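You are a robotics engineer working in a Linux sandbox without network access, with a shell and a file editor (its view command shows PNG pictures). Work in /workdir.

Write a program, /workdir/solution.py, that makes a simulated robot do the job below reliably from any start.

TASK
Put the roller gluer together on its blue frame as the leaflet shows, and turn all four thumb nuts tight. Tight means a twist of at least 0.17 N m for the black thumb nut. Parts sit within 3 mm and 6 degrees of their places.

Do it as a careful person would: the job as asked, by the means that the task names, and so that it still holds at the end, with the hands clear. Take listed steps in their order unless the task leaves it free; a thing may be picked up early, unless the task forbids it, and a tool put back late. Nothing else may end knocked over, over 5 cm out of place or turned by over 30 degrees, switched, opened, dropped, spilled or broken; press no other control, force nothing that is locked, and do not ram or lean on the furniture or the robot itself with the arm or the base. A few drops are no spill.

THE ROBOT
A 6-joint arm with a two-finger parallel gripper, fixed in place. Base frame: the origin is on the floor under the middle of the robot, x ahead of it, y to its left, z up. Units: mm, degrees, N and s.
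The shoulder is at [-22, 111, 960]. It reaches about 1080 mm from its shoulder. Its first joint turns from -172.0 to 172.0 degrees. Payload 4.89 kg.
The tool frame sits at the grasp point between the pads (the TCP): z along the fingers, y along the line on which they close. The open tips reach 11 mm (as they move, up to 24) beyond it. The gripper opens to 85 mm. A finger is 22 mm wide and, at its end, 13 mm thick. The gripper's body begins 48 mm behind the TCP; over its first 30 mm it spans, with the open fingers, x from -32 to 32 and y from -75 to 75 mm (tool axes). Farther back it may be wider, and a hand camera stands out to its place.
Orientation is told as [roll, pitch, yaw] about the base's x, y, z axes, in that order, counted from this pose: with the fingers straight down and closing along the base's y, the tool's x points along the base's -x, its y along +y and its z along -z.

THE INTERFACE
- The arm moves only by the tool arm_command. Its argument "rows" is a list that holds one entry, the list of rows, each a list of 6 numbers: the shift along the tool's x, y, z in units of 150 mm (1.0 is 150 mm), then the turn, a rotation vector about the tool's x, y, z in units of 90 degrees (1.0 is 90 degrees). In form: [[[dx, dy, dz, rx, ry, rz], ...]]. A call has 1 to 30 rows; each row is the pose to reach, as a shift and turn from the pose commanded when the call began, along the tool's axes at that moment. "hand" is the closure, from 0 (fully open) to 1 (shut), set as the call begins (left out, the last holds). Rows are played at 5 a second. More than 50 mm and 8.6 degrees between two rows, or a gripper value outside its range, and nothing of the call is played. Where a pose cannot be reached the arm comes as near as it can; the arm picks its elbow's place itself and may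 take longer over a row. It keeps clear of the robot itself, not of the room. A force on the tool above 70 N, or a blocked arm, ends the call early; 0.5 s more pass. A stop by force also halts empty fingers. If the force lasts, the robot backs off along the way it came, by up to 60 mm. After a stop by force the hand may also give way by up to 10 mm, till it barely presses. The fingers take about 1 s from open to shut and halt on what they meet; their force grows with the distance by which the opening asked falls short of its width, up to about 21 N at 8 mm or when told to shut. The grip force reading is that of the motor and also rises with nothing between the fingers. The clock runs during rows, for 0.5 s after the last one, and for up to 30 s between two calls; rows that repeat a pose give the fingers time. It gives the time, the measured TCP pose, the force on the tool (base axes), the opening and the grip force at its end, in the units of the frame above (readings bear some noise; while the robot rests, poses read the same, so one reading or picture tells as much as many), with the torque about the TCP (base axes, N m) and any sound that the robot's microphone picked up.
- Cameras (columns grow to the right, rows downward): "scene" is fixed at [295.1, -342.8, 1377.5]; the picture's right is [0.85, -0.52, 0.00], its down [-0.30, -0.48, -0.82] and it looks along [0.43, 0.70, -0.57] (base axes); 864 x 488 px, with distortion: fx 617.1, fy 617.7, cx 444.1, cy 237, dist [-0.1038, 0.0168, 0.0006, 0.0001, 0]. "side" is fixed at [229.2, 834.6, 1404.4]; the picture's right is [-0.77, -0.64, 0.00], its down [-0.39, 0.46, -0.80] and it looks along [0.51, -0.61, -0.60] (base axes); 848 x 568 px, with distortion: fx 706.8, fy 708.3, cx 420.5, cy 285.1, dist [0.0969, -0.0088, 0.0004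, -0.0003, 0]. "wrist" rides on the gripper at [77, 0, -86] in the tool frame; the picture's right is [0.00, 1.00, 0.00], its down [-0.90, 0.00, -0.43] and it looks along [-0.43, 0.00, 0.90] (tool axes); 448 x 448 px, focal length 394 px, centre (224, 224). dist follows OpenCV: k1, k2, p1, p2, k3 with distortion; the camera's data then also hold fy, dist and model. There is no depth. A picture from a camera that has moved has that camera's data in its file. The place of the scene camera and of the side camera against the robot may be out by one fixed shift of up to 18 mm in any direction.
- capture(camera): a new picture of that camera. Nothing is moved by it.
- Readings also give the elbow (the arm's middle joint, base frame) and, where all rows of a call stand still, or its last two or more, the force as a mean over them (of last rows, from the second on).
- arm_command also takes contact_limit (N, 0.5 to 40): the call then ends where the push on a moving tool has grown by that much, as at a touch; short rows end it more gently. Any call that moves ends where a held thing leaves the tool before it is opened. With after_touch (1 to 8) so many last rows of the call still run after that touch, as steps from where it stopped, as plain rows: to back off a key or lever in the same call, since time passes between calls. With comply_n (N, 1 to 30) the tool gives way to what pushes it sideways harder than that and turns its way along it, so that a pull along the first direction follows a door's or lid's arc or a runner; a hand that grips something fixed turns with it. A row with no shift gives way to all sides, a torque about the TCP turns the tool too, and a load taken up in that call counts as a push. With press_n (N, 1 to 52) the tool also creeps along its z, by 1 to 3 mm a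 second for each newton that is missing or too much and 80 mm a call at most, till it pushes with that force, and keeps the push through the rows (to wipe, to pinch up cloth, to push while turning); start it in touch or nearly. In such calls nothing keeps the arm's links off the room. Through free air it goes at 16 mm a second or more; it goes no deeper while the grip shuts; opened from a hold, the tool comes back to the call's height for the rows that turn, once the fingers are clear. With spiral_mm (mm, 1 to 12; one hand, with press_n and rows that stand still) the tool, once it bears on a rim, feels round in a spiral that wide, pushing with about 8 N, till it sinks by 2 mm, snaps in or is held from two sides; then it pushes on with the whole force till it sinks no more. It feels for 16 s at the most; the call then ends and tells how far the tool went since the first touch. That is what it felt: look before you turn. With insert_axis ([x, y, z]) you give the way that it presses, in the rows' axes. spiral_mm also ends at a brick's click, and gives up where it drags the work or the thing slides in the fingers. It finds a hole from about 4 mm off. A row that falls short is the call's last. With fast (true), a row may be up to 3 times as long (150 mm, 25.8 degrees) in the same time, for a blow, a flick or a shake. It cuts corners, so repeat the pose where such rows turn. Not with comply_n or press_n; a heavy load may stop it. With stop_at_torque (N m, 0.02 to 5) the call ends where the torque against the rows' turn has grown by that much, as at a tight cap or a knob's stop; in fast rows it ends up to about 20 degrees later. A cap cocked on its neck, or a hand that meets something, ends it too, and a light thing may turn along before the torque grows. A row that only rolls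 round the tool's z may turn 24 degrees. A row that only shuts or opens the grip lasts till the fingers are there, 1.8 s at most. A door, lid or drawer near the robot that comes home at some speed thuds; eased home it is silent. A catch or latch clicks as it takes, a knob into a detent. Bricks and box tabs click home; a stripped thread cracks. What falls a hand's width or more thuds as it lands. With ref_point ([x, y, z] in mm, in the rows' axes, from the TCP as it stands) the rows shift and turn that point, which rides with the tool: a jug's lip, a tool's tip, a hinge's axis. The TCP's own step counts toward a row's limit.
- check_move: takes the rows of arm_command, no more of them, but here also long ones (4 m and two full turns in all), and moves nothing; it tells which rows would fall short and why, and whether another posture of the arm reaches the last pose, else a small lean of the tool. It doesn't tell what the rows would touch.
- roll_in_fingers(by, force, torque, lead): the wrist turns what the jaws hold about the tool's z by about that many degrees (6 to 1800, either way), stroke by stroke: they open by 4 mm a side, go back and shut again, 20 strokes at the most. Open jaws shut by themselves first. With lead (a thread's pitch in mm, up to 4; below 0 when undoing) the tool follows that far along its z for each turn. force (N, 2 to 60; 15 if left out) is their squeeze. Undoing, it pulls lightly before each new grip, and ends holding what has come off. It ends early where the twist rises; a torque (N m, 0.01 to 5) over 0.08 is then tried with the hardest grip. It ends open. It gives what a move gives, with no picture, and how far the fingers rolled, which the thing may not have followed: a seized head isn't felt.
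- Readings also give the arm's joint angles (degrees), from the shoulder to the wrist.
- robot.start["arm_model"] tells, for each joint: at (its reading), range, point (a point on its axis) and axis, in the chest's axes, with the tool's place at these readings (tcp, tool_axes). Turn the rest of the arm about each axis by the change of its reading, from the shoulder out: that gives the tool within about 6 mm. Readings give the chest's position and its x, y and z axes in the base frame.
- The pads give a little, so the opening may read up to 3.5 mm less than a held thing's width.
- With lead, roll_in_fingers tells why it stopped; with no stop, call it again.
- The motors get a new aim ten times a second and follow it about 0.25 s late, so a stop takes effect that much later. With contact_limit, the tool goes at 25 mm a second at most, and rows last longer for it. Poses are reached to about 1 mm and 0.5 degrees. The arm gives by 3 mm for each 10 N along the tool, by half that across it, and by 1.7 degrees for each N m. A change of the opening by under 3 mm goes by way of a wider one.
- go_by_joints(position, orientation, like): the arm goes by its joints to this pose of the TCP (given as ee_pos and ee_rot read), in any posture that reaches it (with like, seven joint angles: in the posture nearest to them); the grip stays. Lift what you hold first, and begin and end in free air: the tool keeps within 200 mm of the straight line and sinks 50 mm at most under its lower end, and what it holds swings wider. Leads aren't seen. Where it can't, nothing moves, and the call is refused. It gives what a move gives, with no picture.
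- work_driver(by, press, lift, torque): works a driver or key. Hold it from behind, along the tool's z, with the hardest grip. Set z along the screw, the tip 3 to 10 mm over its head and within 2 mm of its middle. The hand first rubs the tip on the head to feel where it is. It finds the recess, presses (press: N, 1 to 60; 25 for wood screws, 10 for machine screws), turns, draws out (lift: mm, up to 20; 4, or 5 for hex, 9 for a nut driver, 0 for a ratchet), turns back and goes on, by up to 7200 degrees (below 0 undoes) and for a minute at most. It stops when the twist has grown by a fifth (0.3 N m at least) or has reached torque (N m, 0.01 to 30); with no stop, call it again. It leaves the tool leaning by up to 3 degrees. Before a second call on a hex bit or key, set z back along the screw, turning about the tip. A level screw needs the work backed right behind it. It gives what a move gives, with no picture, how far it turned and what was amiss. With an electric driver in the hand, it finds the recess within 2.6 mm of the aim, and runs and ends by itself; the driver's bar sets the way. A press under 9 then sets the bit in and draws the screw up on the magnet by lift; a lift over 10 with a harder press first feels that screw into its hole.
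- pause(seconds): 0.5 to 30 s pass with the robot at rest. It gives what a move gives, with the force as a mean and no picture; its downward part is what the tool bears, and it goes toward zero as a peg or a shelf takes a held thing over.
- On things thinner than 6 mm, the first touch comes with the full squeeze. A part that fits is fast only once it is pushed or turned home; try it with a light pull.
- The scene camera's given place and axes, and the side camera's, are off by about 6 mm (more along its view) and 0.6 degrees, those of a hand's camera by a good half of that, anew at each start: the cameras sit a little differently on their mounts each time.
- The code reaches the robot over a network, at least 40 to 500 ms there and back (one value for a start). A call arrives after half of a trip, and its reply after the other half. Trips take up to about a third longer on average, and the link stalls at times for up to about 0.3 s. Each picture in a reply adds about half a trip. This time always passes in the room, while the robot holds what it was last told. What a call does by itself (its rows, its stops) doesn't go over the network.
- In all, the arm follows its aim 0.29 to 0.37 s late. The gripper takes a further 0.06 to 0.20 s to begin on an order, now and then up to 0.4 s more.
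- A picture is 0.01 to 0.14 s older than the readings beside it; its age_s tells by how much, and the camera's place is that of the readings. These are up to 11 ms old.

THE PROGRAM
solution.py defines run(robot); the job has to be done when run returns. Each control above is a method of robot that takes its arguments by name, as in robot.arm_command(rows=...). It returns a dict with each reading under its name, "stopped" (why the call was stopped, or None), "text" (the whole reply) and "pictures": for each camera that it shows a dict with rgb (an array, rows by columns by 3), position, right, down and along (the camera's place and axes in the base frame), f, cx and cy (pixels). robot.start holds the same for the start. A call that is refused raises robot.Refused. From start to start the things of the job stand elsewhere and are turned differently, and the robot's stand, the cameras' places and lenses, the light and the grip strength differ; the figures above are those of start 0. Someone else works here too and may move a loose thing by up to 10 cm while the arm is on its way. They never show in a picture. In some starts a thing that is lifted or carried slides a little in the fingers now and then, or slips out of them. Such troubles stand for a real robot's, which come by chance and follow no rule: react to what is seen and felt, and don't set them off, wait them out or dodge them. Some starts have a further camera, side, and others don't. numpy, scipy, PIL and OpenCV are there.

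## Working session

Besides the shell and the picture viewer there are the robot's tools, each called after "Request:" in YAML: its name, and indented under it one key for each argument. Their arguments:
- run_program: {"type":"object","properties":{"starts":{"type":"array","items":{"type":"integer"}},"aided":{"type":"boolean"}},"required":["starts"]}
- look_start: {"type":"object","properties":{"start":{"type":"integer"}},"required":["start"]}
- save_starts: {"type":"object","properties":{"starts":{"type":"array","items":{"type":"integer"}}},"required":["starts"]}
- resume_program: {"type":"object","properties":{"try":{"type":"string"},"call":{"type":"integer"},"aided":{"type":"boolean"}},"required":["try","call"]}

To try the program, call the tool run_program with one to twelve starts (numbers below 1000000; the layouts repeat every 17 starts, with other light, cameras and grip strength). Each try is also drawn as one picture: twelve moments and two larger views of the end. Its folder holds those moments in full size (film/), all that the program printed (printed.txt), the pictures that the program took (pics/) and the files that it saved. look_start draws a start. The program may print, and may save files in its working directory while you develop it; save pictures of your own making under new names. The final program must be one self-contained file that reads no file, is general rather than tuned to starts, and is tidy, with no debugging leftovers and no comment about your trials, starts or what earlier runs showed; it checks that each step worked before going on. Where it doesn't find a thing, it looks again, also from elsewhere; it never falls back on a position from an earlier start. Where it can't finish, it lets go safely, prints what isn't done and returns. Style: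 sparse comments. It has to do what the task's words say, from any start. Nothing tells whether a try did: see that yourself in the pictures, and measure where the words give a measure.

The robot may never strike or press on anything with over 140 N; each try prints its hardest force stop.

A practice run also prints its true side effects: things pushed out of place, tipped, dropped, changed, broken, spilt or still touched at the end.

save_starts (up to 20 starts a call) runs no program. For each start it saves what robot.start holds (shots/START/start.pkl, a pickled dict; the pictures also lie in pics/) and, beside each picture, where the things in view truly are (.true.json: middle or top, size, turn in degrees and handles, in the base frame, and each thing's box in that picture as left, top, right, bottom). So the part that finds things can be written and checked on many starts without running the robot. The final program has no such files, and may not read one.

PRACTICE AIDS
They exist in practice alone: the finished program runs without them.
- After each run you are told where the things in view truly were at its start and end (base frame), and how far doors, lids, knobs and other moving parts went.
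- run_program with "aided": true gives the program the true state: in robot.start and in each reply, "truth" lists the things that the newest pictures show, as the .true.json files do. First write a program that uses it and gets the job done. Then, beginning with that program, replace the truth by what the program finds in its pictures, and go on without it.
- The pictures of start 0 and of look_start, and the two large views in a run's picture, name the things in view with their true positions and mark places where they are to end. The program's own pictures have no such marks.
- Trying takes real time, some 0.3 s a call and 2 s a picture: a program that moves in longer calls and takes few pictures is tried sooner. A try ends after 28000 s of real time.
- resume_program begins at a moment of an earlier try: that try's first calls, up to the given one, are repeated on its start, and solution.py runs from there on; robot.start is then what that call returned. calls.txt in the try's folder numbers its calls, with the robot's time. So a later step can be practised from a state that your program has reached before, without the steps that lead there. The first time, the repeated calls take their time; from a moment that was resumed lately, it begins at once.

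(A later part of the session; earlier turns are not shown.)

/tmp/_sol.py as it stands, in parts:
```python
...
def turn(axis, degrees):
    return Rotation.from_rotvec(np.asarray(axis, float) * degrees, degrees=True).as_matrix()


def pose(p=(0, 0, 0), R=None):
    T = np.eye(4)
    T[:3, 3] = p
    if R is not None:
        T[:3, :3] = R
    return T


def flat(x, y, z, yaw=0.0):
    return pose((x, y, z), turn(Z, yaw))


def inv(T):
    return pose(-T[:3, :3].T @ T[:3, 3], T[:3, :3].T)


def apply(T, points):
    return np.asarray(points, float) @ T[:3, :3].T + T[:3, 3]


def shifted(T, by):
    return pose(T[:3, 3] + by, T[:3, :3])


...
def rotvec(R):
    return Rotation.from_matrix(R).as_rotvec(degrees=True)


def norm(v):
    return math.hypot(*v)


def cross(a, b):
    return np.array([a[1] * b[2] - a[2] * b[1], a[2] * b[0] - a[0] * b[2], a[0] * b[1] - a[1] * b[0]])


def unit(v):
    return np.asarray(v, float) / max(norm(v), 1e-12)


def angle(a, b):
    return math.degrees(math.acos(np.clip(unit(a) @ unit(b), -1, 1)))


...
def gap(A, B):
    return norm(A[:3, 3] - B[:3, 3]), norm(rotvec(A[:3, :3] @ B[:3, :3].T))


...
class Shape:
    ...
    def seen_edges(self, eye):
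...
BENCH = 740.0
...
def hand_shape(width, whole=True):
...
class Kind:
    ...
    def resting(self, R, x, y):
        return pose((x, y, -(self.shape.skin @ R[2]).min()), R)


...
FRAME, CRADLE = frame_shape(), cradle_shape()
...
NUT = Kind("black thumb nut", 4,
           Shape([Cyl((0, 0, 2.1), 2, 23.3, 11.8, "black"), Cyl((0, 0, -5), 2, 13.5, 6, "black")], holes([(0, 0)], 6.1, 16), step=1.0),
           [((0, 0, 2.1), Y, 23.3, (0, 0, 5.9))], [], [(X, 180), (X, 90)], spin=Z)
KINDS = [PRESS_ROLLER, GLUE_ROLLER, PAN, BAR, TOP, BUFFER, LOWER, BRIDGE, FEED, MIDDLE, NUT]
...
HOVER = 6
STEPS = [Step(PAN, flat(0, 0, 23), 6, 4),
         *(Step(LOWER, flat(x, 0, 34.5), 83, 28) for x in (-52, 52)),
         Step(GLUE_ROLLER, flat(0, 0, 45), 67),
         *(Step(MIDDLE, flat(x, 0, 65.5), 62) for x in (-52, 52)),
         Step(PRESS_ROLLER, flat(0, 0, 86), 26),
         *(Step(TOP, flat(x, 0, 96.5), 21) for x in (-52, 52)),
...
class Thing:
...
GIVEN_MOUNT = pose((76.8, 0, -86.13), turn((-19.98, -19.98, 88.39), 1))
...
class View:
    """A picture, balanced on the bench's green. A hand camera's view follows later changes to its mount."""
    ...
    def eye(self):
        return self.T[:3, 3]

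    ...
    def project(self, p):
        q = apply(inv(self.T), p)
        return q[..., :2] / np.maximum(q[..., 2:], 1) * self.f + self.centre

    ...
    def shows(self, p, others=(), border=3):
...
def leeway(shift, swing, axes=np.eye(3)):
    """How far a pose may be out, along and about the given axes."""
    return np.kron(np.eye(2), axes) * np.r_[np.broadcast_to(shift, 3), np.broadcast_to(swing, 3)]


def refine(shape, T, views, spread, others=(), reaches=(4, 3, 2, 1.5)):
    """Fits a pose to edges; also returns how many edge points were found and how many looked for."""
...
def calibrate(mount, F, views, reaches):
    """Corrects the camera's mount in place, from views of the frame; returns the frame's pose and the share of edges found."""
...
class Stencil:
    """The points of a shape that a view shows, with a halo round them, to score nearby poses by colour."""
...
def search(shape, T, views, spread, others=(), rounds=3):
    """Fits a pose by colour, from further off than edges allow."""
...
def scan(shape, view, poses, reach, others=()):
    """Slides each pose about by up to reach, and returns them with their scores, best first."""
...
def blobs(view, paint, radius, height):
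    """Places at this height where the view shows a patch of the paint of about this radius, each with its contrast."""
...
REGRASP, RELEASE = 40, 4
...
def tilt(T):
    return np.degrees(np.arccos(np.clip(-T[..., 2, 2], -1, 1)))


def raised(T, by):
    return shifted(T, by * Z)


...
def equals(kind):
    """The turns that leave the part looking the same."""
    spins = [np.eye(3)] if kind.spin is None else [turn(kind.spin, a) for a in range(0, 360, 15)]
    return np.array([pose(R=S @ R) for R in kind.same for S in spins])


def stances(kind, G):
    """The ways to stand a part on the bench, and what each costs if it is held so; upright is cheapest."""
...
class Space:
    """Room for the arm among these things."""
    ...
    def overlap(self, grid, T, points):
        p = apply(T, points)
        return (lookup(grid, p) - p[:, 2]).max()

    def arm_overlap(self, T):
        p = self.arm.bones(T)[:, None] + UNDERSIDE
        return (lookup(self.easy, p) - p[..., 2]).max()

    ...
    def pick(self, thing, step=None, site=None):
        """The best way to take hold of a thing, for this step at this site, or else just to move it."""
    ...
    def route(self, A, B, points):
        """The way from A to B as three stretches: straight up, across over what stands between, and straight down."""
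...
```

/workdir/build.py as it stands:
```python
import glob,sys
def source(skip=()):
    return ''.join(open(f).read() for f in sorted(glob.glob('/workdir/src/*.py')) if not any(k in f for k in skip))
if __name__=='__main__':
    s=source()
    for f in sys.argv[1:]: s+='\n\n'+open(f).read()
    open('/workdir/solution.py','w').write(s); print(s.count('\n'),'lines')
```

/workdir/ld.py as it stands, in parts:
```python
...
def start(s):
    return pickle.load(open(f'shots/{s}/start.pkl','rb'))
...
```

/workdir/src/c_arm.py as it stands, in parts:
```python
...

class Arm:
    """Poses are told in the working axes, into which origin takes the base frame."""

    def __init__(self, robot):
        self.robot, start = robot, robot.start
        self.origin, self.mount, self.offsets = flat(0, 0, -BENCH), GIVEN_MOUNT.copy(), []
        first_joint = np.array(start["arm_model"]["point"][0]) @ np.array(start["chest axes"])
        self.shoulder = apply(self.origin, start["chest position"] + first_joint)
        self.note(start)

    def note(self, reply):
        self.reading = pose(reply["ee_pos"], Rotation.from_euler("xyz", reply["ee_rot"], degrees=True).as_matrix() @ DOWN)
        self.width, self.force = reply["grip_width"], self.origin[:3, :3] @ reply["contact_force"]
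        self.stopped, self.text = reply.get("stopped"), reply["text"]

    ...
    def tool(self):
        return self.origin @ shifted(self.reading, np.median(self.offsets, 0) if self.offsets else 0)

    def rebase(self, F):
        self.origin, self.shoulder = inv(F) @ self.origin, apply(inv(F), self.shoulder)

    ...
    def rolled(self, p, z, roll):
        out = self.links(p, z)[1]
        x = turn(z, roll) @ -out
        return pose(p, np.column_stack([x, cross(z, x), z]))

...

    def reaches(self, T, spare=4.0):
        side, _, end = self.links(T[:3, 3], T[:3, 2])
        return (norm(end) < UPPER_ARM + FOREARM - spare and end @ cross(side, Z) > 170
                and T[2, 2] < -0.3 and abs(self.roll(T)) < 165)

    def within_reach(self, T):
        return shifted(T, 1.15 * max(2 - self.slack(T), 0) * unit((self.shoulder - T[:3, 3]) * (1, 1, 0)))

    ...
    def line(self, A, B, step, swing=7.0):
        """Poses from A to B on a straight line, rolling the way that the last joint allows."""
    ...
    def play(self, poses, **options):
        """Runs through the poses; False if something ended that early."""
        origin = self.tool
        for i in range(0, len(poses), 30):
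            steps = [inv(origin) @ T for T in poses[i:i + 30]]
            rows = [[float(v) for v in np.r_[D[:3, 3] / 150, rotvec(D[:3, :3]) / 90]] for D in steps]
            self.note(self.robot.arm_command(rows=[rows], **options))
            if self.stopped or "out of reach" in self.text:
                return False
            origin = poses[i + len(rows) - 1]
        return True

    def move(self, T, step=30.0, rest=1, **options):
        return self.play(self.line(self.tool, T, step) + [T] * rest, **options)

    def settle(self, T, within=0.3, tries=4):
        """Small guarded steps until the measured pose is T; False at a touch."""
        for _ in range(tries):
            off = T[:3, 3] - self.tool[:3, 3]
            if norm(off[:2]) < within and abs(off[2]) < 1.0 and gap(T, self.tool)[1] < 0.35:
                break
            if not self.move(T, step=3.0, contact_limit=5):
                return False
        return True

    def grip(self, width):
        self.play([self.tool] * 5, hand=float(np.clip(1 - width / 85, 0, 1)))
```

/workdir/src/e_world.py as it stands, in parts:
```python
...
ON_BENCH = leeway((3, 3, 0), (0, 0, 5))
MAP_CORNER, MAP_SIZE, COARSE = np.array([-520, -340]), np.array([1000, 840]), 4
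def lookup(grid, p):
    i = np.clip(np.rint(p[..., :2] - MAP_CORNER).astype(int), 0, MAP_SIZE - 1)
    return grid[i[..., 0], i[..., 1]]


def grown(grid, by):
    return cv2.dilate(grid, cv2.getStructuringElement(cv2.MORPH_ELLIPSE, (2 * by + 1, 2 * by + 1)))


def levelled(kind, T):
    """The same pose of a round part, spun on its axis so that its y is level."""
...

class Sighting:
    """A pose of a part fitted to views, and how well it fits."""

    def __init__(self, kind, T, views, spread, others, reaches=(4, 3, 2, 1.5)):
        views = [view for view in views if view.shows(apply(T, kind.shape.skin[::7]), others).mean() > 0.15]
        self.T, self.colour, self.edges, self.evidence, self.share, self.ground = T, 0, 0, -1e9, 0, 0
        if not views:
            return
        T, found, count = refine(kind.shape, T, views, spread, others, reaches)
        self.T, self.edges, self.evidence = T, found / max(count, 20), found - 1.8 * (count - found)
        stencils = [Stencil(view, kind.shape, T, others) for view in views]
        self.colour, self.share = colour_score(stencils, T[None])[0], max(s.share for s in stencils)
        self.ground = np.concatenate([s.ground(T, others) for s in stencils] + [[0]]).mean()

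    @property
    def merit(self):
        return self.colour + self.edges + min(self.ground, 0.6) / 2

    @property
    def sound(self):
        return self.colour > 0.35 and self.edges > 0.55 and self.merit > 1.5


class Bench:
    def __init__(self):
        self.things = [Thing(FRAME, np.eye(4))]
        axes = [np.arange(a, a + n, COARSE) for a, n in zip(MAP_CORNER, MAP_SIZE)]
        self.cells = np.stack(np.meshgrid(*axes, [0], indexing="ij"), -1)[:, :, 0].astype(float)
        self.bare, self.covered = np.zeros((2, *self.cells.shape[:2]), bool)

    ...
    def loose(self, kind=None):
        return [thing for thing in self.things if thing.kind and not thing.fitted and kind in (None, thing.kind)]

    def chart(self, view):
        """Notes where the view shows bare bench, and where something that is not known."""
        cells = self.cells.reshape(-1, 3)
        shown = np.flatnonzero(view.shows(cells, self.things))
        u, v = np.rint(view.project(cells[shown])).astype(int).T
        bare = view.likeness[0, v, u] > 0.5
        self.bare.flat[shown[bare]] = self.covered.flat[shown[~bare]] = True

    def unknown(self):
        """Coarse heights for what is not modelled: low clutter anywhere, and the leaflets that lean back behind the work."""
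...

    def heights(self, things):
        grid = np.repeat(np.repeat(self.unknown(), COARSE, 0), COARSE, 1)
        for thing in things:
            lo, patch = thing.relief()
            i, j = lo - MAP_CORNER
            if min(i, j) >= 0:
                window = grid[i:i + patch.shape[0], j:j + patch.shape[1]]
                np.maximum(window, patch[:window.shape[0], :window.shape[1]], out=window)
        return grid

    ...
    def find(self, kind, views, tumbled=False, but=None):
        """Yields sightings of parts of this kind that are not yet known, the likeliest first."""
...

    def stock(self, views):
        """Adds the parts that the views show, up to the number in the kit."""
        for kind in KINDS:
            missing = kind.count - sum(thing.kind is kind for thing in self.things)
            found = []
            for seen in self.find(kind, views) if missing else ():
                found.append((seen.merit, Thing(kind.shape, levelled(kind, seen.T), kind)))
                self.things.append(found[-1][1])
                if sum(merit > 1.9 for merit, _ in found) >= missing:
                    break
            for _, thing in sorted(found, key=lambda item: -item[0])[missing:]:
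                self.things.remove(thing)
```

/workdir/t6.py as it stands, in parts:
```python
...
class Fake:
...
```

```bash
cd /workdir && sed -i 's/def reaches(self, T, spare=4.0)/def reaches(self, T, spare=1.5)/; s/max(2 - self.slack(T), 0)/max(1.5 - self.slack(T), 0)/' src/c_arm.py && cat > src/g_job.py <<'E'


# ---------------------------------------------------------------- the job

SURVEY = ((200, -30), (200, 170), (0, 190), (-210, 190), (-210, -30))


class Unfinished(Exception):
    pass


class Upset(Exception):
    """A move ended early, or what was held is gone."""


def thinned(poses, step):
    """As few of the poses as keep them no further apart than a row may go."""
    kept = poses[:1]
    for here, ahead in zip(poses[1:], poses[2:]):
        shift, swing = gap(kept[-1], ahead)
        if shift > step or swing > 8:
            kept.append(here)
    return kept[1:] + poses[-1:]


def seated(step, T, within=2.2):
    shift, swing = min((gap(T, place) for place in step.goal @ equals(step.kind)), key=lambda g: g[1])
    if step.kind.spin is not None:
        swing = min(angle(T[:3, :3] @ step.kind.spin, S[:3, :3] @ step.kind.spin) for S in equals(step.kind))
    return shift < within and swing < 2 * within


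class Job:
    def __init__(self, robot):
        self.robot, self.arm, self.bench = robot, Arm(robot), Bench()
        self.held, self.hold, self.grip_width, self.done = None, None, 0, []

    # -- moving and looking

    def space(self, *without):
        return Space(self.arm, self.bench, self.bench.others(self.held, *without))

    def site(self, *added):
        return Space(self.arm, self.bench, self.bench.others(*self.bench.loose()) + list(added))

    def check(self, went_through=True):
        if not went_through or self.held and self.arm.width < self.grip_width - 2.5:
            raise Upset

    def travel(self, T, opening=None):
        arm = self.arm
        points = [hand_shape(round(width)).skin for width in {arm.width, opening or arm.width}]
        points += [apply(self.hold, self.held.shape.skin)] if self.held else []
        up, across, down = self.space().route(arm.tool, T, np.vstack(points))
        if gap(arm.tool, up[-1])[0] > 3:
            self.check(arm.through(up, 15))
        hand = {} if opening is None else {"hand": closure(opening)}
        self.check(arm.through(across + across[-1:] * 2 + down + [down[-1]], 20 if self.held else 32, **hand))

    def look(self):
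        view = self.arm.look()
        if not self.held:
            self.bench.chart(view)
        return view

    def viewpoint(self, target, distance, roll=0, lean=-18):
        """A pose from which the hand's camera looks at the target, leaning outward as far as the reach asks."""
        arm, target = self.arm, np.array(target, float)
        side = cross(unit((target - arm.shoulder) * (1, 1, 0)), Z)
        for outward in range(0, 64, 4):
            T = arm.rolled(raised(pose(target), 200)[:3, 3], -Z, roll) @ pose(R=turn(Y, -lean))
            T = pose(target, turn(side, outward) @ T[:3, :3])
            camera = T @ arm.mount
            T = shifted(T, target - distance * camera[:3, 2] - camera[:3, 3])
            if arm.reaches(T, 12):
                break
        return arm.within_reach(T)

    def view_of(self, target, distance, roll=0, lean=-18):
        T = self.viewpoint(target, distance, roll, lean)
        space = self.space()
        self.travel(raised(T, max(space.overlap(space.easy, T, hand_shape(85).skin) + 15, space.arm_overlap(T) + 15, 0)))
        return self.look()

    # -- finding the frame and the parts

    def frame_guesses(self, view):
        found = []
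        for _, p in sorted(blobs(view, "blue", 75, 30), key=lambda blob: -blob[0])[:4]:
            if 300 < norm((p - self.arm.shoulder)[:2]) < 1000:
                found += scan(FRAME, view, [flat(p[0], p[1], 0, yaw) @ flat(0, 25, 0) for yaw in range(0, 360, 15)], 24)[:1]
        return sorted(found, key=lambda guess: -guess[0])

    def find_frame(self):
        arm, pictures = self.arm, self.robot.start["pictures"]
        guesses = [guess for camera in ("scene", "side") if camera in pictures
                   for guess in self.frame_guesses(View(pictures[camera], arm.origin))]
        places = [apply(T, (0, -30, 30)) for score, T in sorted(guesses, key=lambda guess: -guess[0])[:3] if score > 0.2]
        places += [arm.shoulder * (1, 1, 0) + turn(Z, bearing) @ (650, 0, 30) for bearing in (0, 25, -25, 50, -50, 75, -75)]
        for place in places:
            self.check(arm.move(self.viewpoint(place, 360, lean=-15), 40, rest=2))
            view = arm.look()
            for score, F in self.frame_guesses(view)[:1]:
                if score > 0.4 and (views := self.measure_frame(F, view)):
                    return views
        raise Unfinished("the blue frame was not found")

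    def measure_frame(self, F, first):
        """Looks at the frame from all sides, corrects the camera's mount, and makes the frame's axes the working axes."""
        arm, views = self.arm, [first]
        for roll, lean, distance in ((0, 5, 250), (95, 10, 270), (160, -15, 300), (-95, 10, 270)):
            self.check(arm.move(self.viewpoint(apply(F, (0, -25, 55)), distance, roll, lean), 40, rest=2))
            views.append(arm.look())
        F = search(FRAME, F, views, leeway((5, 5, 3), (0, 0, 4)))[0]
        F, support = calibrate(arm.mount, F, views, (8, 6, 4, 3, 2))
        if support < 0.55:
            arm.mount[:] = GIVEN_MOUNT
            return None
        for x, y in SURVEY:
            self.check(arm.move(self.viewpoint(apply(F, (x, y, 0)), 370), 40, rest=2))
            views.append(arm.look())
        F = calibrate(arm.mount, F, views, (4, 3, 2, 2, 1.5, 1.5))[0]
        arm.rebase(F)
        for view in views:
            view.tool = inv(F) @ view.tool
        return views

    def survey(self):
        bench, views = self.bench, self.find_frame()
        bench.find_cradle(views)
        bench.stock(views)
        for view in views:
            bench.chart(view)

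    def review(self, view, *known):
        """Forgets the loose parts that are no longer where the view should show them."""
        for thing in self.bench.loose():
            if thing not in (self.held, *known):
                stencil = Stencil(view, thing.shape, thing.T, self.bench.others(thing))
                if stencil.share > 0.7 and stencil.score(thing.T[None])[0] < 0.3 and not self.bench.follow(thing, [view]):
                    self.bench.lose(thing)

    def seek(self):
        """Looks for the parts that are missing: where they were last, and then all over the bench."""
        bench = self.bench
        places = [(*p[:2], 0) for p in bench.lost] + [(0, -40, 40)] + [(x, y, 0) for x, y in SURVEY]
        views = []
        for roll in (0, 90, -90):
            for place in places:
                if not bench.missing():
                    bench.lost = []
                    return
                views = views[-3:] + [self.view_of(place, 340, roll)]
                self.review(views[-1])
                bench.stock(views)
                bench.stock(views, tumbled=True)
        if bench.missing():
            raise Unfinished("not found: " + ", ".join(kind.name for kind in bench.missing()))

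    # -- taking and laying down

    def take(self, thing, plan, *purpose):
        arm, bench, views = self.arm, self.bench, []
        for height in (120, 50, 50, 50):
            self.travel(arm.within_reach(raised(thing.T @ plan.G, height)), plan.opening)
            before, count = thing.T, len(bench.things)
            views = views[-1:] + [self.look()]
            if not bench.follow(thing, views[-1:]):
                bench.lose(thing)
                return False
            self.review(views[-1], thing)
            if len(bench.things) < count:
                return False
            if gap(before, thing.T)[0] > 2.5:
                views = views[-1:]
            elif len(views) == 2:
                bench.follow(thing, views)
                break
            if self.space().cost(thing.T @ plan.G, plan.width, plan.opening) == np.inf or len(views) == 1 and gap(before, thing.T) > (2.5, 0):
                plan = self.space().pick(thing, *purpose)
                if not plan:
                    return False
        T = thing.T @ plan.G
        self.check(arm.through(self.space().route(arm.tool, T, np.zeros((1, 3)) + 1e3)[1][:0] + arm.line(arm.tool, raised(T, 30), 10), 10))
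        arrived = arm.move(T, 4, contact_limit=6) and arm.settle(T, 0.5, 2)
        if arrived:
            arm.grip(0)
        if not arrived or not 0.7 * plan.width - 4 < arm.width < plan.width + 3:
            thing.shunned.append(T)
            if arrived:
                arm.grip(plan.opening)
            return False
        hold = inv(arm.tool) @ thing.T
        self.held, self.grip_width, thing.shunned = thing, arm.width, []
        self.hold = shifted(hold, (inv(plan.G) - hold)[1, 3] * Y)
        return True

    def release(self, opening):
        thing, self.held = self.held, None
        thing.T = levelled(thing.kind, self.arm.tool @ self.hold)
        self.arm.grip(opening)
        return thing

    def parking(self):
        """A pose on the bare bench for the held part, from which it can be taken again with ease."""
        arm, bench, kind, G = self.arm, self.bench, self.held.kind, inv(self.hold)
        space = Space(arm, bench, bench.others(self.held) + [Thing(step.kind.shape, step.goal) for step in STEPS])
        free = bench.bare & (space.easy[::COARSE, ::COARSE] == 0)
        room = COARSE * ndimage.distance_transform_edt(free)
        far = np.maximum(np.linalg.norm((bench.cells - arm.shoulder)[..., :2], axis=2) - 850, 0)
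        merit = np.minimum(room, kind.radius + 35) - 0.3 * far - 0.02 * np.linalg.norm(bench.cells - arm.tool[:3, 3], axis=2)
        turns, costs = stances(kind, G)
        R, opening, options = turns[costs.argmin()], min(self.grip_width + 12, 85), []
        for _ in range(30):
            i = np.unravel_index(merit.argmax(), merit.shape)
            for yaw in range(0, 360, 20):
                T = kind.resting(turn(Z, yaw) @ R, *bench.cells[i][:2])
                i0, i1 = np.clip((apply(T, kind.shape.skin)[:, :2] - MAP_CORNER) // COARSE, 0, np.array(room.shape) - 1).astype(int).T
                clear = room[i0, i1].min()
                if clear > 0:
                    options.append((space.cost(T @ G, self.grip_width, opening) - 0.3 * min(clear, 25) - 0.2 * merit[i], T))
            merit[np.linalg.norm(bench.cells - bench.cells[i], axis=2) < 25] = -1e3
        best = None
        for cost, T in sorted((option for option in options if option[0] < np.inf), key=lambda option: option[0])[:6]:
            again = space.pick(Thing(kind.shape, levelled(kind, T), kind), next(step for step in STEPS if step.kind is kind), self.site())
            if again and (best is None or cost + again.cost < best[0]):
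                best = cost + again.cost, T
        if best is None:
            raise Unfinished(f"no room to lay down the {kind.name}")
        return best[1]

    def lay_down(self):
        T = self.parking() @ inv(self.hold)
        self.travel(raised(T, 15))
        self.arm.move(raised(T, -8), 2, contact_limit=3)
        self.check()
        thing = self.release(self.grip_width + 12)
        thing.T = rested(thing.kind, thing.T)

    def set_aside(self, thing, seen=()):
        plan = self.space().pick(thing)
        if not plan:
            self.uncover(thing, seen)
        elif self.take(thing, plan):
            self.lay_down()

    def uncover(self, thing, seen=()):
        """Moves away one of the neighbours that keep the hand from a thing."""
        near = [other for other in self.bench.loose() if other not in (thing, *seen) and apart(thing, other) < 60]
        near.sort(key=lambda other: (not self.space(other).pick(thing), apart(thing, other)))
        if not near:
            raise Unfinished(f"the {thing.kind.name} cannot be gripped")
        self.set_aside(near[0], (thing, *seen))

    def in_the_way(self, step, thing, plan):
        """A loose part that would hinder this step, or be hard to get at after it."""
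        site = self.site()
        seat, after = site.seat(step, plan.G, plan.width), self.site(Thing(step.kind.shape, step.goal))
        points = apply(step.goal, step.kind.shape.skin)
        if seat:
            points = np.vstack([points, apply(raised(seat.place, seat.above) @ plan.G, hand_shape(round(plan.width + RELEASE)).skin)])
        for other in self.bench.loose():
            if other is not thing and norm((other.T - step.goal)[:2, 3]) < 190:
                if (lookup(grown(self.bench.heights([other], False), 4), points) - points[:, 2]).max() > -3:
                    return other
                later = after.pick(other)
                if (not later or later.cost > 15) and (now := site.pick(other)) and (not later or later.cost > now.cost + 10):
                    return other
        return None

    def fetch(self, step):
        self.seek()
        space, site = self.space(), self.site()
        plans = [(space.pick(thing, step, site), thing) for thing in self.bench.loose(step.kind) if not self.bench.pinned(thing)]
        plans = [(plan, thing) for plan, thing in plans if plan]
        if not plans:
            return self.uncover(self.bench.loose(step.kind)[0])
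        plan, thing = min(plans, key=lambda option: option[0].cost)
        if other := self.in_the_way(step, thing, plan):
            return self.set_aside(other)
        self.take(thing, plan, step, site)

    # -- putting parts in

    def sight_held(self, view):
        """Measures how the part lies between the fingers."""
        thing, axes = self.held, view.tool[:3, :3]
        T, others = view.tool @ self.hold, self.bench.others(self.held)
        seen = Sighting(thing.kind, T, [view], leeway((1, 0.3, 0.3), (0.5, 1, 0.5), axes), others)
        if not seen.sound:
            spread = leeway((5, 0.3, 5), (0.5, 10, 0.5), axes)
            seen = Sighting(thing.kind, search(thing.shape, T, [view], spread, others, 4)[0], [view], spread, others)
        if seen.sound:
            self.hold = inv(view.tool) @ seen.T
        return seen.sound

    def insert(self, step):
        arm, seat, measured = self.arm, None, False
        for _ in range(4):
            seat = self.space().seat(step, inv(self.hold), self.grip_width + 1.5)
            if not seat:
                break
            hover = raised(seat.place, step.entry + HOVER) @ inv(self.hold)
            if measured and max(gap(hover, arm.tool)) < 5:
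                return self.lower(step, seat)
            self.travel(hover)
            measured = self.sight_held(self.look())
        self.lay_down()

    def lower(self, step, seat):
        arm, G = self.arm, inv(self.hold)
        for dx, dy in ((0, 0), (0.9, 0), (-0.9, 0), (0, 0.9), (0, -0.9)):
            place = shifted(seat.place, (dx, dy, 0))
            arm.settle(raised(place, step.entry + 3) @ G)
            arm.move(raised(place, seat.above or -1.5) @ G, 4, contact_limit=4)
            self.check()
            height = (arm.tool @ self.hold - place)[2, 3]
            if height < seat.above + 2 or step.kind is NUT and height < step.entry + 1:
                break
        else:
            return self.lay_down()
        if step.kind is NUT:
            raise Unfinished("nut")
        thing = self.release(self.grip_width + 3 + RELEASE)
        thing.T = raised(thing.T, -seat.above)
        self.inspect(step, thing)

    def inspect(self, step, thing):
        arm = self.arm
        self.travel(arm.within_reach(raised(arm.tool, 70)), 60)
        if not self.bench.follow(thing, [self.look()], free=True):
            return self.bench.lose(thing)
        if seated(step, thing.T):
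            thing.T, thing.fitted = step.goal, True
            self.done.append(step)

    def recover(self):
        arm = self.arm
        arm.note(self.robot.pause(seconds=1))
        if self.held and arm.width < self.grip_width - 2.5:
            self.held.T = arm.tool @ self.hold
            self.bench.lose(self.held)
            self.held = None
        arm.move(arm.within_reach(raised(arm.tool, 25)), 8)

    def work(self):
        for step in STEPS[len(self.done):]:
            for _ in range(24):
                try:
                    self.insert(step) if self.held else self.fetch(step)
                except Upset:
                    self.recover()
                if self.done[-1:] and self.done[-1] is step:
                    break
            else:
                raise Unfinished(f"the {step.kind.name} would not go in")


def run(robot):
    job = Job(robot)
    try:
        job.survey()
        job.work()
    except Unfinished as why:
        print("Not finished:", why)
E
python - <<'E'
p='/workdir/src/c_arm.py'; s=open(p).read()
s=s.replace('''

class Arm:''','''

def closure(width):
    return float(np.clip(1 - width / 85, 0, 1))


class Arm:''')
s=s.replace("hand=float(np.clip(1 - width / 85, 0, 1)))","hand=closure(width))")
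s=s.replace('''    def move(self,''','''    def through(self, path, step, **options):
        """Follows a path in rows of about this length; where it repeats a pose, so do the rows."""
        rows, last, before = [], self.tool, self.tool
        for corner in path:
            if corner is before:
                rows, last = rows + [corner], corner
                continue
            for T in self.line(before, corner, step / 3, 2.7):
                if gap(last, T)[0] > step or gap(last, T)[1] > 8:
                    rows, last = rows + [before], before
                before = T
            before = corner
        return self.play(rows + path[-1:], **options)

    def move(self,''')
open(p,'w').write(s)
p='/workdir/src/g_job.py'; s=open(p).read()
a=s.index('def thinned'); b=s.index('def seated'); s=s[:a]+s[b:]
s=s.replace("self.check(arm.through(self.space().route(arm.tool, T, np.zeros((1, 3)) + 1e3)[1][:0] + arm.line(arm.tool, raised(T, 30), 10), 10))\n        arrived = arm.move(T, 4, contact_limit=6) and arm.settle(T, 0.5, 2)",
"arrived = arm.settle(arm.within_reach(raised(T, 48)), 1.0, 1) and arm.move(T, 5, contact_limit=6) and arm.settle(T, 0.5, 2)")
s=s.replace("across + across[-1:] * 2 + down + [down[-1]]","across + across[-1:] * 2 + down + down[-1:]")
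open(p,'w').write(s)
p='/workdir/src/e_world.py'; s=open(p).read()
s=s.replace('''class Sighting:''','''def rested(kind, T):
    """The pose made level if the part lies nearly flat on the bench."""
    if kind.spin is not X:
        up = np.eye(3)[np.abs(T[2, :3]).argmax()] * np.sign(T[2, :3])
        flat_pose = kind.resting(turn(unit(cross(T[:3, :3] @ up, Z)), angle(T[:3, :3] @ up, Z)) @ T[:3, :3], *T[:2, 3])
        if gap(T, flat_pose)[0] < 3 and gap(T, flat_pose)[1] < 8:
            T = flat_pose
    return levelled(kind, T)


def apart(a, b):
    return b.shape.distance(apply(inv(b.T) @ a.T, a.shape.skin)).min()


class Sighting:''')
s=s.replace("self.things = [Thing(FRAME, np.eye(4))]","self.things, self.lost = [Thing(FRAME, np.eye(4))], []")
s=s.replace('''    def chart(self, view):''','''    def missing(self):
        return [kind for kind in KINDS for _ in range(kind.count - sum(thing.kind is kind for thing in self.things))]

    def lose(self, thing):
        self.things.remove(thing)
        self.lost.append(thing.T[:3, 3])

    def pinned(self, thing):
        """Whether another loose part lies over this one."""
        above = cv2.erode(self.heights([other for other in self.loose() if other is not thing], False), np.ones((3, 3)))
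        p = apply(thing.T, thing.shape.skin)
        return (lookup(above, p) - p[:, 2]).max() > 8

    def chart(self, view):''')
s=s.replace('''    def heights(self, things):
        grid = np.repeat(np.repeat(self.unknown(), COARSE, 0), COARSE, 1)
''','''    def heights(self, things, unknown=True):
        grid = np.repeat(np.repeat(self.unknown(), COARSE, 0), COARSE, 1) if unknown else np.zeros(MAP_SIZE, np.float32)
''')
a=s.index('    def stock(self, views):')
s=s[:a]+'''    def find_cradle(self, views):
        guesses = [scan(CRADLE, view, [flat(p[0], p[1], 0, yaw) for yaw in range(0, 180, 15)], 24, self.things)[0]
                   for view in views for contrast, p in blobs(view, "wood", 60, 20) if contrast > 0.15 and norm(p) < 320]
        if guesses:
            T, score = search(CRADLE, max(guesses, key=lambda guess: guess[0])[1], views, leeway((8, 8, 0), (0, 0, 5)), self.things)
            if score > 0.3:
                self.things.append(Thing(CRADLE, refine(CRADLE, T, views, ON_BENCH, self.things)[0]))

    def stock(self, views, tumbled=False):
        """Adds the parts that the views show, up to the number in the kit."""
        for kind in KINDS:
            missing, found = self.missing().count(kind), []
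            for seen in self.find(kind, views, tumbled) if missing else ():
                found.append((seen.merit, Thing(kind.shape, rested(kind, seen.T), kind)))
                self.things.append(found[-1][1])
                if sum(merit > 1.9 for merit, _ in found) >= missing:
                    break
            for _, thing in sorted(found, key=lambda item: -item[0])[missing:]:
                self.things.remove(thing)

    def follow(self, thing, views, free=False):
        """Fits a known part anew to these views; False if they do not show it there."""
        kind, others = thing.kind, self.others(thing)
        free = free or kind.spin is X or abs(apply(thing.T, thing.shape.skin)[:, 2].min()) > 0.01
        spread = leeway(2, 2) if free else ON_BENCH
        seen = Sighting(kind, thing.T, views, spread, others)
        if not seen.sound or seen.merit < 1.8:
            rival = Sighting(kind, search(thing.shape, thing.T, views, 2 * spread, others)[0], views, spread, others)
            seen = max(seen, rival, key=lambda s: s.merit)
        if seen.sound:
            thing.T = rested(kind, seen.T)
        return seen.sound
'''
open(p,'w').write(s)
E
cat > hook.py <<'E'
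# development hook: logging, overlays, state for resume
import pickle, os, time
from PIL import Image
np.set_printoptions(suppress=True, precision=2, linewidth=200)
RESUME = None
LOG = open('log.txt', 'w')
CALLS = [0]; T0 = time.time(); NV = [0]
def log(*a):
    print(f'[{CALLS[0]} {time.time()-T0:.0f}s]', *a, file=LOG, flush=True)
class Spy:
    def __init__(s, r): s._r = r; s.start = r.start; s.Refused = r.Refused
    def __getattr__(s, k):
        f = getattr(s._r, k)
        def g(**kw):
            CALLS[0] += 1
            r = f(**kw)
            if k != 'capture' and (r.get('stopped') or k != 'arm_command' or 'reach' in r['text'] or 'sound' in r['text'].lower() or 'heard' in r['text'].lower()):
                log('  ', k, {a: b for a, b in kw.items() if a != 'rows'}, '->', r['text'].replace('\n', ' | ')[:600])
            return r
        return g
def brief(v):
    if isinstance(v, Thing): return f'<{v.kind.name} {v.T[:3,3].round(1)}>'
    if isinstance(v, Step): return f'<step {v.kind.name} {v.goal[:3,3]}>'
    if isinstance(v, Plan): return f'<plan c{v.cost:.0f} w{v.width:.0f}/{v.opening:.0f} G{v.G[:3,3].round(0)} t{tilt(v.G):.0f}>'
    if isinstance(v, Seat): return f'<seat c{v.cost:.0f} up{v.above:.1f}>'
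    if isinstance(v, (bool, np.bool_, int, float, str)) or v is None: return str(v)
    return '.'
def trace(cls, name):
    f = getattr(cls, name)
    def g(self, *a, **k):
        log(name, *map(brief, a))
        try: r = f(self, *a, **k)
        except Exception as e:
            log('  !!', name, type(e).__name__, e); raise
        if r is not None: log('  =', name, brief(r))
        return r
    setattr(cls, name, g)
for n in 'take lay_down set_aside uncover insert lower inspect recover screw push_down'.split():
    if hasattr(Job, n): trace(Job, n)
trace(Bench, 'lose')
_look = Arm.look
def look(self):
    v = _look(self); NV[0] += 1; v.n = NV[0]; v.call = CALLS[0]
    return v
Arm.look = look
def overlay(view, shape, T, name):
    K = 2; im = cv2.resize(np.clip(view.rgb, 0, 255).astype('u1'), None, fx=K, fy=K, interpolation=cv2.INTER_CUBIC)
    p = apply(T, shape.seen_edges(apply(inv(T), view.eye))[0]); p = p[view.shows(p)]
    for u in (view.project(p) + .5) * K - .5: cv2.circle(im, (int(round(u[0])), int(round(u[1]))), 0, (255, 0, 255), -1)
    Image.fromarray(im).save(name, quality=92)
LAST = []
_S = Sighting.__init__
def S(self, *a, **k):
    _S(self, *a, **k); LAST.append(self)
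Sighting.__init__ = S
def q(): return ' '.join(f'({s.colour:.2f} {s.edges:.2f} {s.ground:.2f} sh{s.share:.1f})' for s in LAST)
def dump(job): return dict(things=[(t.kind and t.kind.name, t.T, t.fitted) for t in job.bench.things], held=job.held and job.bench.things.index(job.held), hold=job.hold)
JOB = [None]
def keep(view, what, **k):
    pickle.dump(dict(rgb=view.rgb.astype('f2'), tool=view.tool, mount=view.mount, width=JOB[0].arm.width, what=what, **dump(JOB[0]), **k), open(f'v{view.n:03d}_{what}.pkl', 'wb'))
_follow = Bench.follow
def follow(self, thing, views, *a, **k):
    LAST.clear(); T = thing.T
    if len(views) == 1: keep(views[0], 'follow', index=self.things.index(thing))
    r = _follow(self, thing, views, *a, **k)
    log('   follow', [v.n for v in views], thing.kind.name, r, q(), 'd', (thing.T - T)[:3, 3], rotvec(thing.T[:3, :3] @ T[:3, :3].T).round(1))
    overlay(views[-1], thing.shape, thing.T, f'o{views[-1].n:03d}.jpg')
    return r
Bench.follow = follow
_held = Job.sight_held
def held(self, view):
    LAST.clear(); H = self.hold; keep(view, 'held'); r = _held(self, view)
    F, a, b = refine(FRAME, np.eye(4), [view], leeway((1, 1, .1), .05), self.bench.things[1:])
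    log('   held', view.n, r, q(), 'd', (self.hold - H)[:3, 3], rotvec(self.hold[:3, :3] @ H[:3, :3].T).round(1), 'w', self.arm.width, 'frame', F[:3, 3], a, b)
    overlay(view, self.held.shape, view.tool @ self.hold, f'o{view.n:03d}.jpg')
    return r
Job.sight_held = held
_move = Arm.move
def move(self, T, *a, **k):
    r = _move(self, T, *a, **k)
    if 'contact_limit' in k: log('      move', r, 'to', T[:3, 3], 'err', (self.tool - T)[:3, 3], f'{gap(self.tool, T)[1]:.2f} f', self.force.round(1))
    return r
Arm.move = move
def save_state(job):
    a = job.arm
    pickle.dump(dict(dump(job), bare=job.bench.bare, covered=job.bench.covered, lost=job.bench.lost, done=len(job.done), grip_width=job.grip_width,
                     arm=(a.origin, a.mount, a.offsets, a.shoulder), nv=NV[0]), open(f'state{CALLS[0]:04d}.pkl', 'wb'))
def load_state(job, path):
    d = pickle.load(open(path, 'rb')); K = {k.name: k for k in KINDS}; b, a = job.bench, job.arm
    for n, T, fitted in d['things'][1:]:
        b.things.append(Thing(K[n].shape if n else CRADLE, T, K.get(n))); b.things[-1].fitted = fitted
    b.bare, b.covered, b.lost, job.done, job.grip_width, job.hold = d['bare'], d['covered'], d['lost'], STEPS[:d['done']], d['grip_width'], d['hold']
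    job.held = b.things[d['held']] if d['held'] else None
    a.origin, a.mount, a.offsets, a.shoulder = d['arm']; NV[0] = d['nv']; CALLS[0] = int(path[-8:-4])
for n in ('fetch', 'insert'):
    def wrap(f):
        def g(self, *a):
            save_state(self); return f(self, *a)
        return g
    setattr(Job, n, wrap(getattr(Job, n)))
_survey = Job.survey
def survey(self):
    JOB[0] = self
    if RESUME: return load_state(self, RESUME)
    _survey(self); log('survey', len(self.bench.things), 'missing', [k.name for k in self.bench.missing()], 'mount', self.arm.mount[:3, 3], 'origin', inv(self.arm.origin)[:3, 3])
Job.survey = survey
_run = run
def run(robot):
    r = Spy(robot)
    if RESUME: r.start = dict(pickle.load(open('/workdir/shots/0/start.pkl', 'rb')), **robot.start)
    _run(r); log('END done', len(JOB[0].done)); print('done', len(JOB[0].done), 'calls', CALLS[0], f'{time.time()-T0:.0f}s')
E
python build.py hook.py && cat > t10.py <<'E'
from t6 import *
for s in eval(sys.argv[1]):
    st=ld.start(s); j=Job(Fake(st)); out=[]
    F=pickle.load(open(f'/tmp/world{s%17}.pkl','rb'))[0]; F=flat(0,0,-BENCH)@F; t=time.time()
    for c in ('scene','side'):
        if c in st['pictures']: out.append((c,[(round(float(sc),2),round(gap(T,F)[0]),round(gap(T,F)[1])) for sc,T in j.frame_guesses(View(st['pictures'][c],j.arm.origin))]))
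    print(s,out,round(time.time()-t,1))
E
export OMP_NUM_THREADS=1; (python t10.py "range(0,20)" > /tmp/a.txt 2>&1 & python t10.py "range(20,41)" > /tmp/b.txt 2>&1; wait); cat /tmp/a.txt /tmp/b.txt
```

```text
1573 lines
0 [('scene', [(0.8, 21, 0)]), ('side', [(0.84, 20, 0), (0.45, 695, 75), (0.12, 422, 30)])] 1.2
1 [('scene', [(0.88, 13, 0), (0.44, 469, 15), (0.24, 1346, 180)]), ('side', [(0.8, 3, 0)])] 1.0
2 [('scene', [(0.75, 16, 0), (0.08, 631, 75)]), ('side', [(0.76, 12, 0), (0.28, 437, 135)])] 1.1
3 [('scene', [(0.74, 21, 0)]), ('side', [(0.76, 23, 0), (0.45, 804, 75), (0.3, 739, 60)])] 1.1
4 [('scene', [(0.88, 3, 0), (0.44, 476, 15)]), ('side', [(0.89, 22, 0)])] 1.0
5 [('scene', [(0.83, 20, 0), (0.54, 706, 105)]), ('side', [(0.87, 8, 0), (0.53, 910, 165), (0.45, 479, 30), (0.37, 640, 60)])] 1.4
6 [('scene', [(0.85, 2, 0), (0.54, 574, 150), (0.29, 478, 120)]), ('side', [(0.81, 8, 0), (0.25, 1107, 150)])] 1.3
7 [('scene', [(0.83, 9, 0), (0.22, 579, 135)]), ('side', [(0.86, 5, 0), (0.41, 924, 135), (0.3, 569, 180), (0.15, 399, 165)])] 1.4
8 [('scene', [(0.82, 18, 0), (0.81, 861, 75), (0.41, 1184, 105)]), ('side', [(0.84, 16, 0), (0.48, 353, 150), (0.32, 571, 90)])] 1.3
9 [('scene', [(0.82, 21, 0), (0.25, 494, 135)]), ('side', [(0.82, 10, 0), (0.13, 452, 30)])] 1.1
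10 [('scene', [(0.94, 8, 0), (0.23, 508, 105), (0.18, 459, 105)]), ('side', [(0.87, 11, 0), (0.34, 505, 165), (0.17, 914, 90)])] 1.5
11 [('scene', [(0.78, 14, 0), (0.48, 1051, 150), (0.15, 353, 150)]), ('side', [(0.83, 11, 0), (0.15, 644, 90), (0.13, 423, 60)])] 1.3
12 [('scene', [(0.86, 4, 0), (0.42, 821, 30)]), ('side', [(0.74, 8, 0), (0.37, 1230, 120), (0.37, 755, 135)])] 1.2
13 [('scene', [(0.83, 5, 0), (0.41, 736, 105)]), ('side', [(0.84, 11, 0), (0.33, 546, 75), (0.2, 441, 180)])] 1.2
14 [('scene', [(0.77, 37, 0), (0.19, 651, 15)]), ('side', [(0.83, 7, 0), (0.53, 943, 105), (0.22, 270, 105)])] 1.3
15 [('scene', [(0.88, 17, 0)]), ('side', [(0.83, 15, 0), (0.41, 443, 90), (0.37, 893, 150)])] 1.1
16 [('scene', [(0.91, 21, 0)]), ('side', [(0.92, 13, 0), (0.17, 429, 105)])] 1.0
17 [('scene', [(0.91, 16, 0), (0.34, 447, 0), (0.34, 496, 135)]), ('side', [(0.8, 9, 0), (0.49, 686, 90), (0.23, 496, 30)])] 1.4
18 [('scene', [(0.81, 21, 0), (0.2, 1167, 15)]), ('side', [(0.88, 8, 0), (0.13, 441, 30)])] 1.0
19 [('scene', [(0.85, 20, 0), (0.21, 1251, 120)]), ('side', [(0.82, 16, 0), (0.38, 740, 135), (0.35, 695, 150)])] 1.1
20 [('scene', [(0.85, 4, 0), (0.53, 651, 60), (0.49, 945, 60)]), ('side', [(0.81, 10, 0), (0.65, 648, 135)])] 1.4
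21 [('scene', [(0.86, 8, 0)]), ('side', [(0.87, 3, 0)])] 0.8
22 [('scene', [(0.86, 2, 0), (0.39, 985, 90)]), ('side', [(0.87, 18, 0), (0.57, 904, 105), (0.13, 444, 15)])] 1.2
23 [('scene', [(0.84, 6, 0), (0.24, 437, 105)]), ('side', [(0.82, 19, 0)])] 1.0
24 [('scene', [(0.83, 10, 0)]), ('side', [(0.89, 15, 0), (0.51, 895, 0), (0.39, 447, 45)])] 1.2
25 [('scene', [(0.89, 11, 0), (0.42, 443, 90), (0.37, 569, 90), (0.18, 1313, 150)]), ('side', [(0.8, 8, 0), (0.58, 934, 30), (0.5, 1253, 105)])] 1.5
26 [('scene', [(0.83, 5, 0)]), ('side', [(0.72, 20, 0), (0.46, 487, 165), (0.37, 677, 45)])] 1.2
27 [('scene', [(0.87, 15, 0), (0.15, 438, 75)]), ('side', [(0.88, 5, 0), (0.24, 459, 0)])] 1.1
28 [('scene', [(0.81, 6, 0), (0.51, 1142, 120), (0.45, 921, 15), (0.44, 470, 165)]), ('side', [(0.74, 17, 0), (0.45, 472, 75), (0.34, 378, 75)])] 1.6
29 [('scene', [(0.87, 7, 0)]), ('side', [(0.83, 8, 0), (0.39, 559, 90)])] 1.1
30 [('scene', [(0.85, 20, 0)]), ('side', [(0.83, 15, 0), (0.42, 757, 90), (0.37, 456, 15), (0.13, 422, 60)])] 1.2
31 [('scene', [(0.89, 17, 0)]), ('side', [(0.82, 6, 0), (0.26, 1010, 105)])] 1.0
32 [('scene', [(0.86, 13, 0), (0.53, 370, 150)]), ('side', [(0.91, 17, 0), (0.21, 438, 75)])] 1.1
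33 [('scene', [(0.92, 6, 0), (0.2, 759, 0)]), ('side', [(0.84, 7, 0), (0.39, 873, 180)])] 1.1
34 [('scene', [(0.85, 4, 0), (0.31, 450, 75)]), ('side', [(0.85, 15, 0), (0.45, 706, 75), (0.29, 1118, 45)])] 1.2
35 [('scene', [(0.8, 21, 0)]), ('side', [(0.8, 28, 0), (0.3, 666, 60), (0.3, 718, 15)])] 1.1
36 [('scene', [(0.9, 12, 0), (0.62, 924, 90), (0.49, 466, 15)]), ('side', [(0.84, 11, 0), (0.38, 540, 75), (0.36, 735, 75)])] 1.3
37 [('scene', [(0.79, 26, 0), (0.55, 446, 0), (0.25, 1124, 105)]), ('side', [(0.81, 11, 0), (0.11, 243, 15)])] 1.3
38 [('scene', [(0.88, 24, 0), (0.47, 920, 165), (0.41, 467, 0)]), ('side', [(0.86, 8, 0)])] 1.1
39 [('scene', [(0.88, 23, 0), (0.37, 472, 0)]), ('side', [(0.79, 3, 0), (0.24, 812, 165)])] 1.1
40 [('scene', [(0.88, 14, 0), (0.61, 821, 60), (0.3, 333, 90)]), ('side', [(0.83, 12, 0), (0.49, 570, 75), (0.16, 425, 0)])] 1.2
```

Request:
run_program:
  starts: [0]
  aided: true

```text
start 0: the program ran to its end; ended at 839 s after 355 calls; force stops 0; side effects: none; picture: runs/013_start0/film.png
truly, at the start (base frame, mm): brass lower bearing middle [927.0, 330.0, 750.0], turned 179.0 degrees; brass lower bearing middle [548.0, 474.0, 750.0], turned 107.0 degrees; white middle bearing middle [610.0, 461.0, 760.0], turned 171.0 degrees; white middle bearing middle [816.0, 442.0, 760.0], turned 128.0 degrees; red top bearing middle [611.0, 379.0, 750.0], turned -11.0 degrees; red top bearing middle [671.0, 533.0, 750.0], turned 111.0 degrees; orange glue pan middle [691.0, 431.0, 752.0], turned -78.0 degrees; brass glue roller middle [825.0, 266.0, 776.0], turned -93.0 degrees; green press roller middle [678.0, 121.0, 756.0], turned 62.0 degrees; silver bridge plate middle [830.0, 38.0, 753.0], turned 1.0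 degrees; yellow rubber buffer middle [552.0, 187.0, 745.0], turned -122.0 degrees; yellow rubber buffer middle [757.0, 130.0, 745.0], turned 97.0 degrees; cream feed plate middle [836.0, 135.0, 745.0], turned -92.0 degrees; purple guide bar middle [546.0, 380.0, 747.0], turned 156.0 degrees; black thumb nut middle [704.0, 102.0, 748.0], turned 46.0 degrees; black thumb nut middle [708.0, 374.0, 748.0], turned 97.0 degrees
truly, at the end (base frame, mm): brass lower bearing middle [675.0, 307.0, 774.0], turned 90.0 degrees; brass lower bearing middle [669.0, 257.0, 775.0], turned -4.0 degrees; white middle bearing middle [610.0, 461.0, 760.0], turned 171.0 degrees; white middle bearing middle [816.0, 442.0, 760.0], turned 128.0 degrees; red top bearing middle [611.0, 379.0, 750.0], turned -11.0 degrees; red top bearing middle [671.0, 533.0, 750.0], turned 111.0 degrees; orange glue pan middle [675.0, 256.0, 764.0], turned -90.0 degrees; brass glue roller middle [825.0, 266.0, 776.0], turned -93.0 degrees; green press roller middle [678.0, 121.0, 756.0], turned 62.0 degrees; silver bridge plate middle [830.0, 38.0, 753.0], turned 1.0 degrees; yellow rubber buffer middle [552.0, 187.0, 745.0], turned -122.0 degrees; yellow rubber buffer middle [757.0, 130.0, 745.0], turned 97.0 degrees; cream feed plate middle [836.0, 135.0, 745.0], turned -92.0 degrees; purple guide bar middle [546.0, 380.0, 747.0], turned 156.0 degrees; black thumb nut middle [704.0, 102.0, 748.0], turned 46.0 degrees; black thumb nut middle [708.0, 374.0, 748.0], turned 97.0 degrees
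Not finished: the brass lower bearing would not go in
done 1 calls 355 1117s
```

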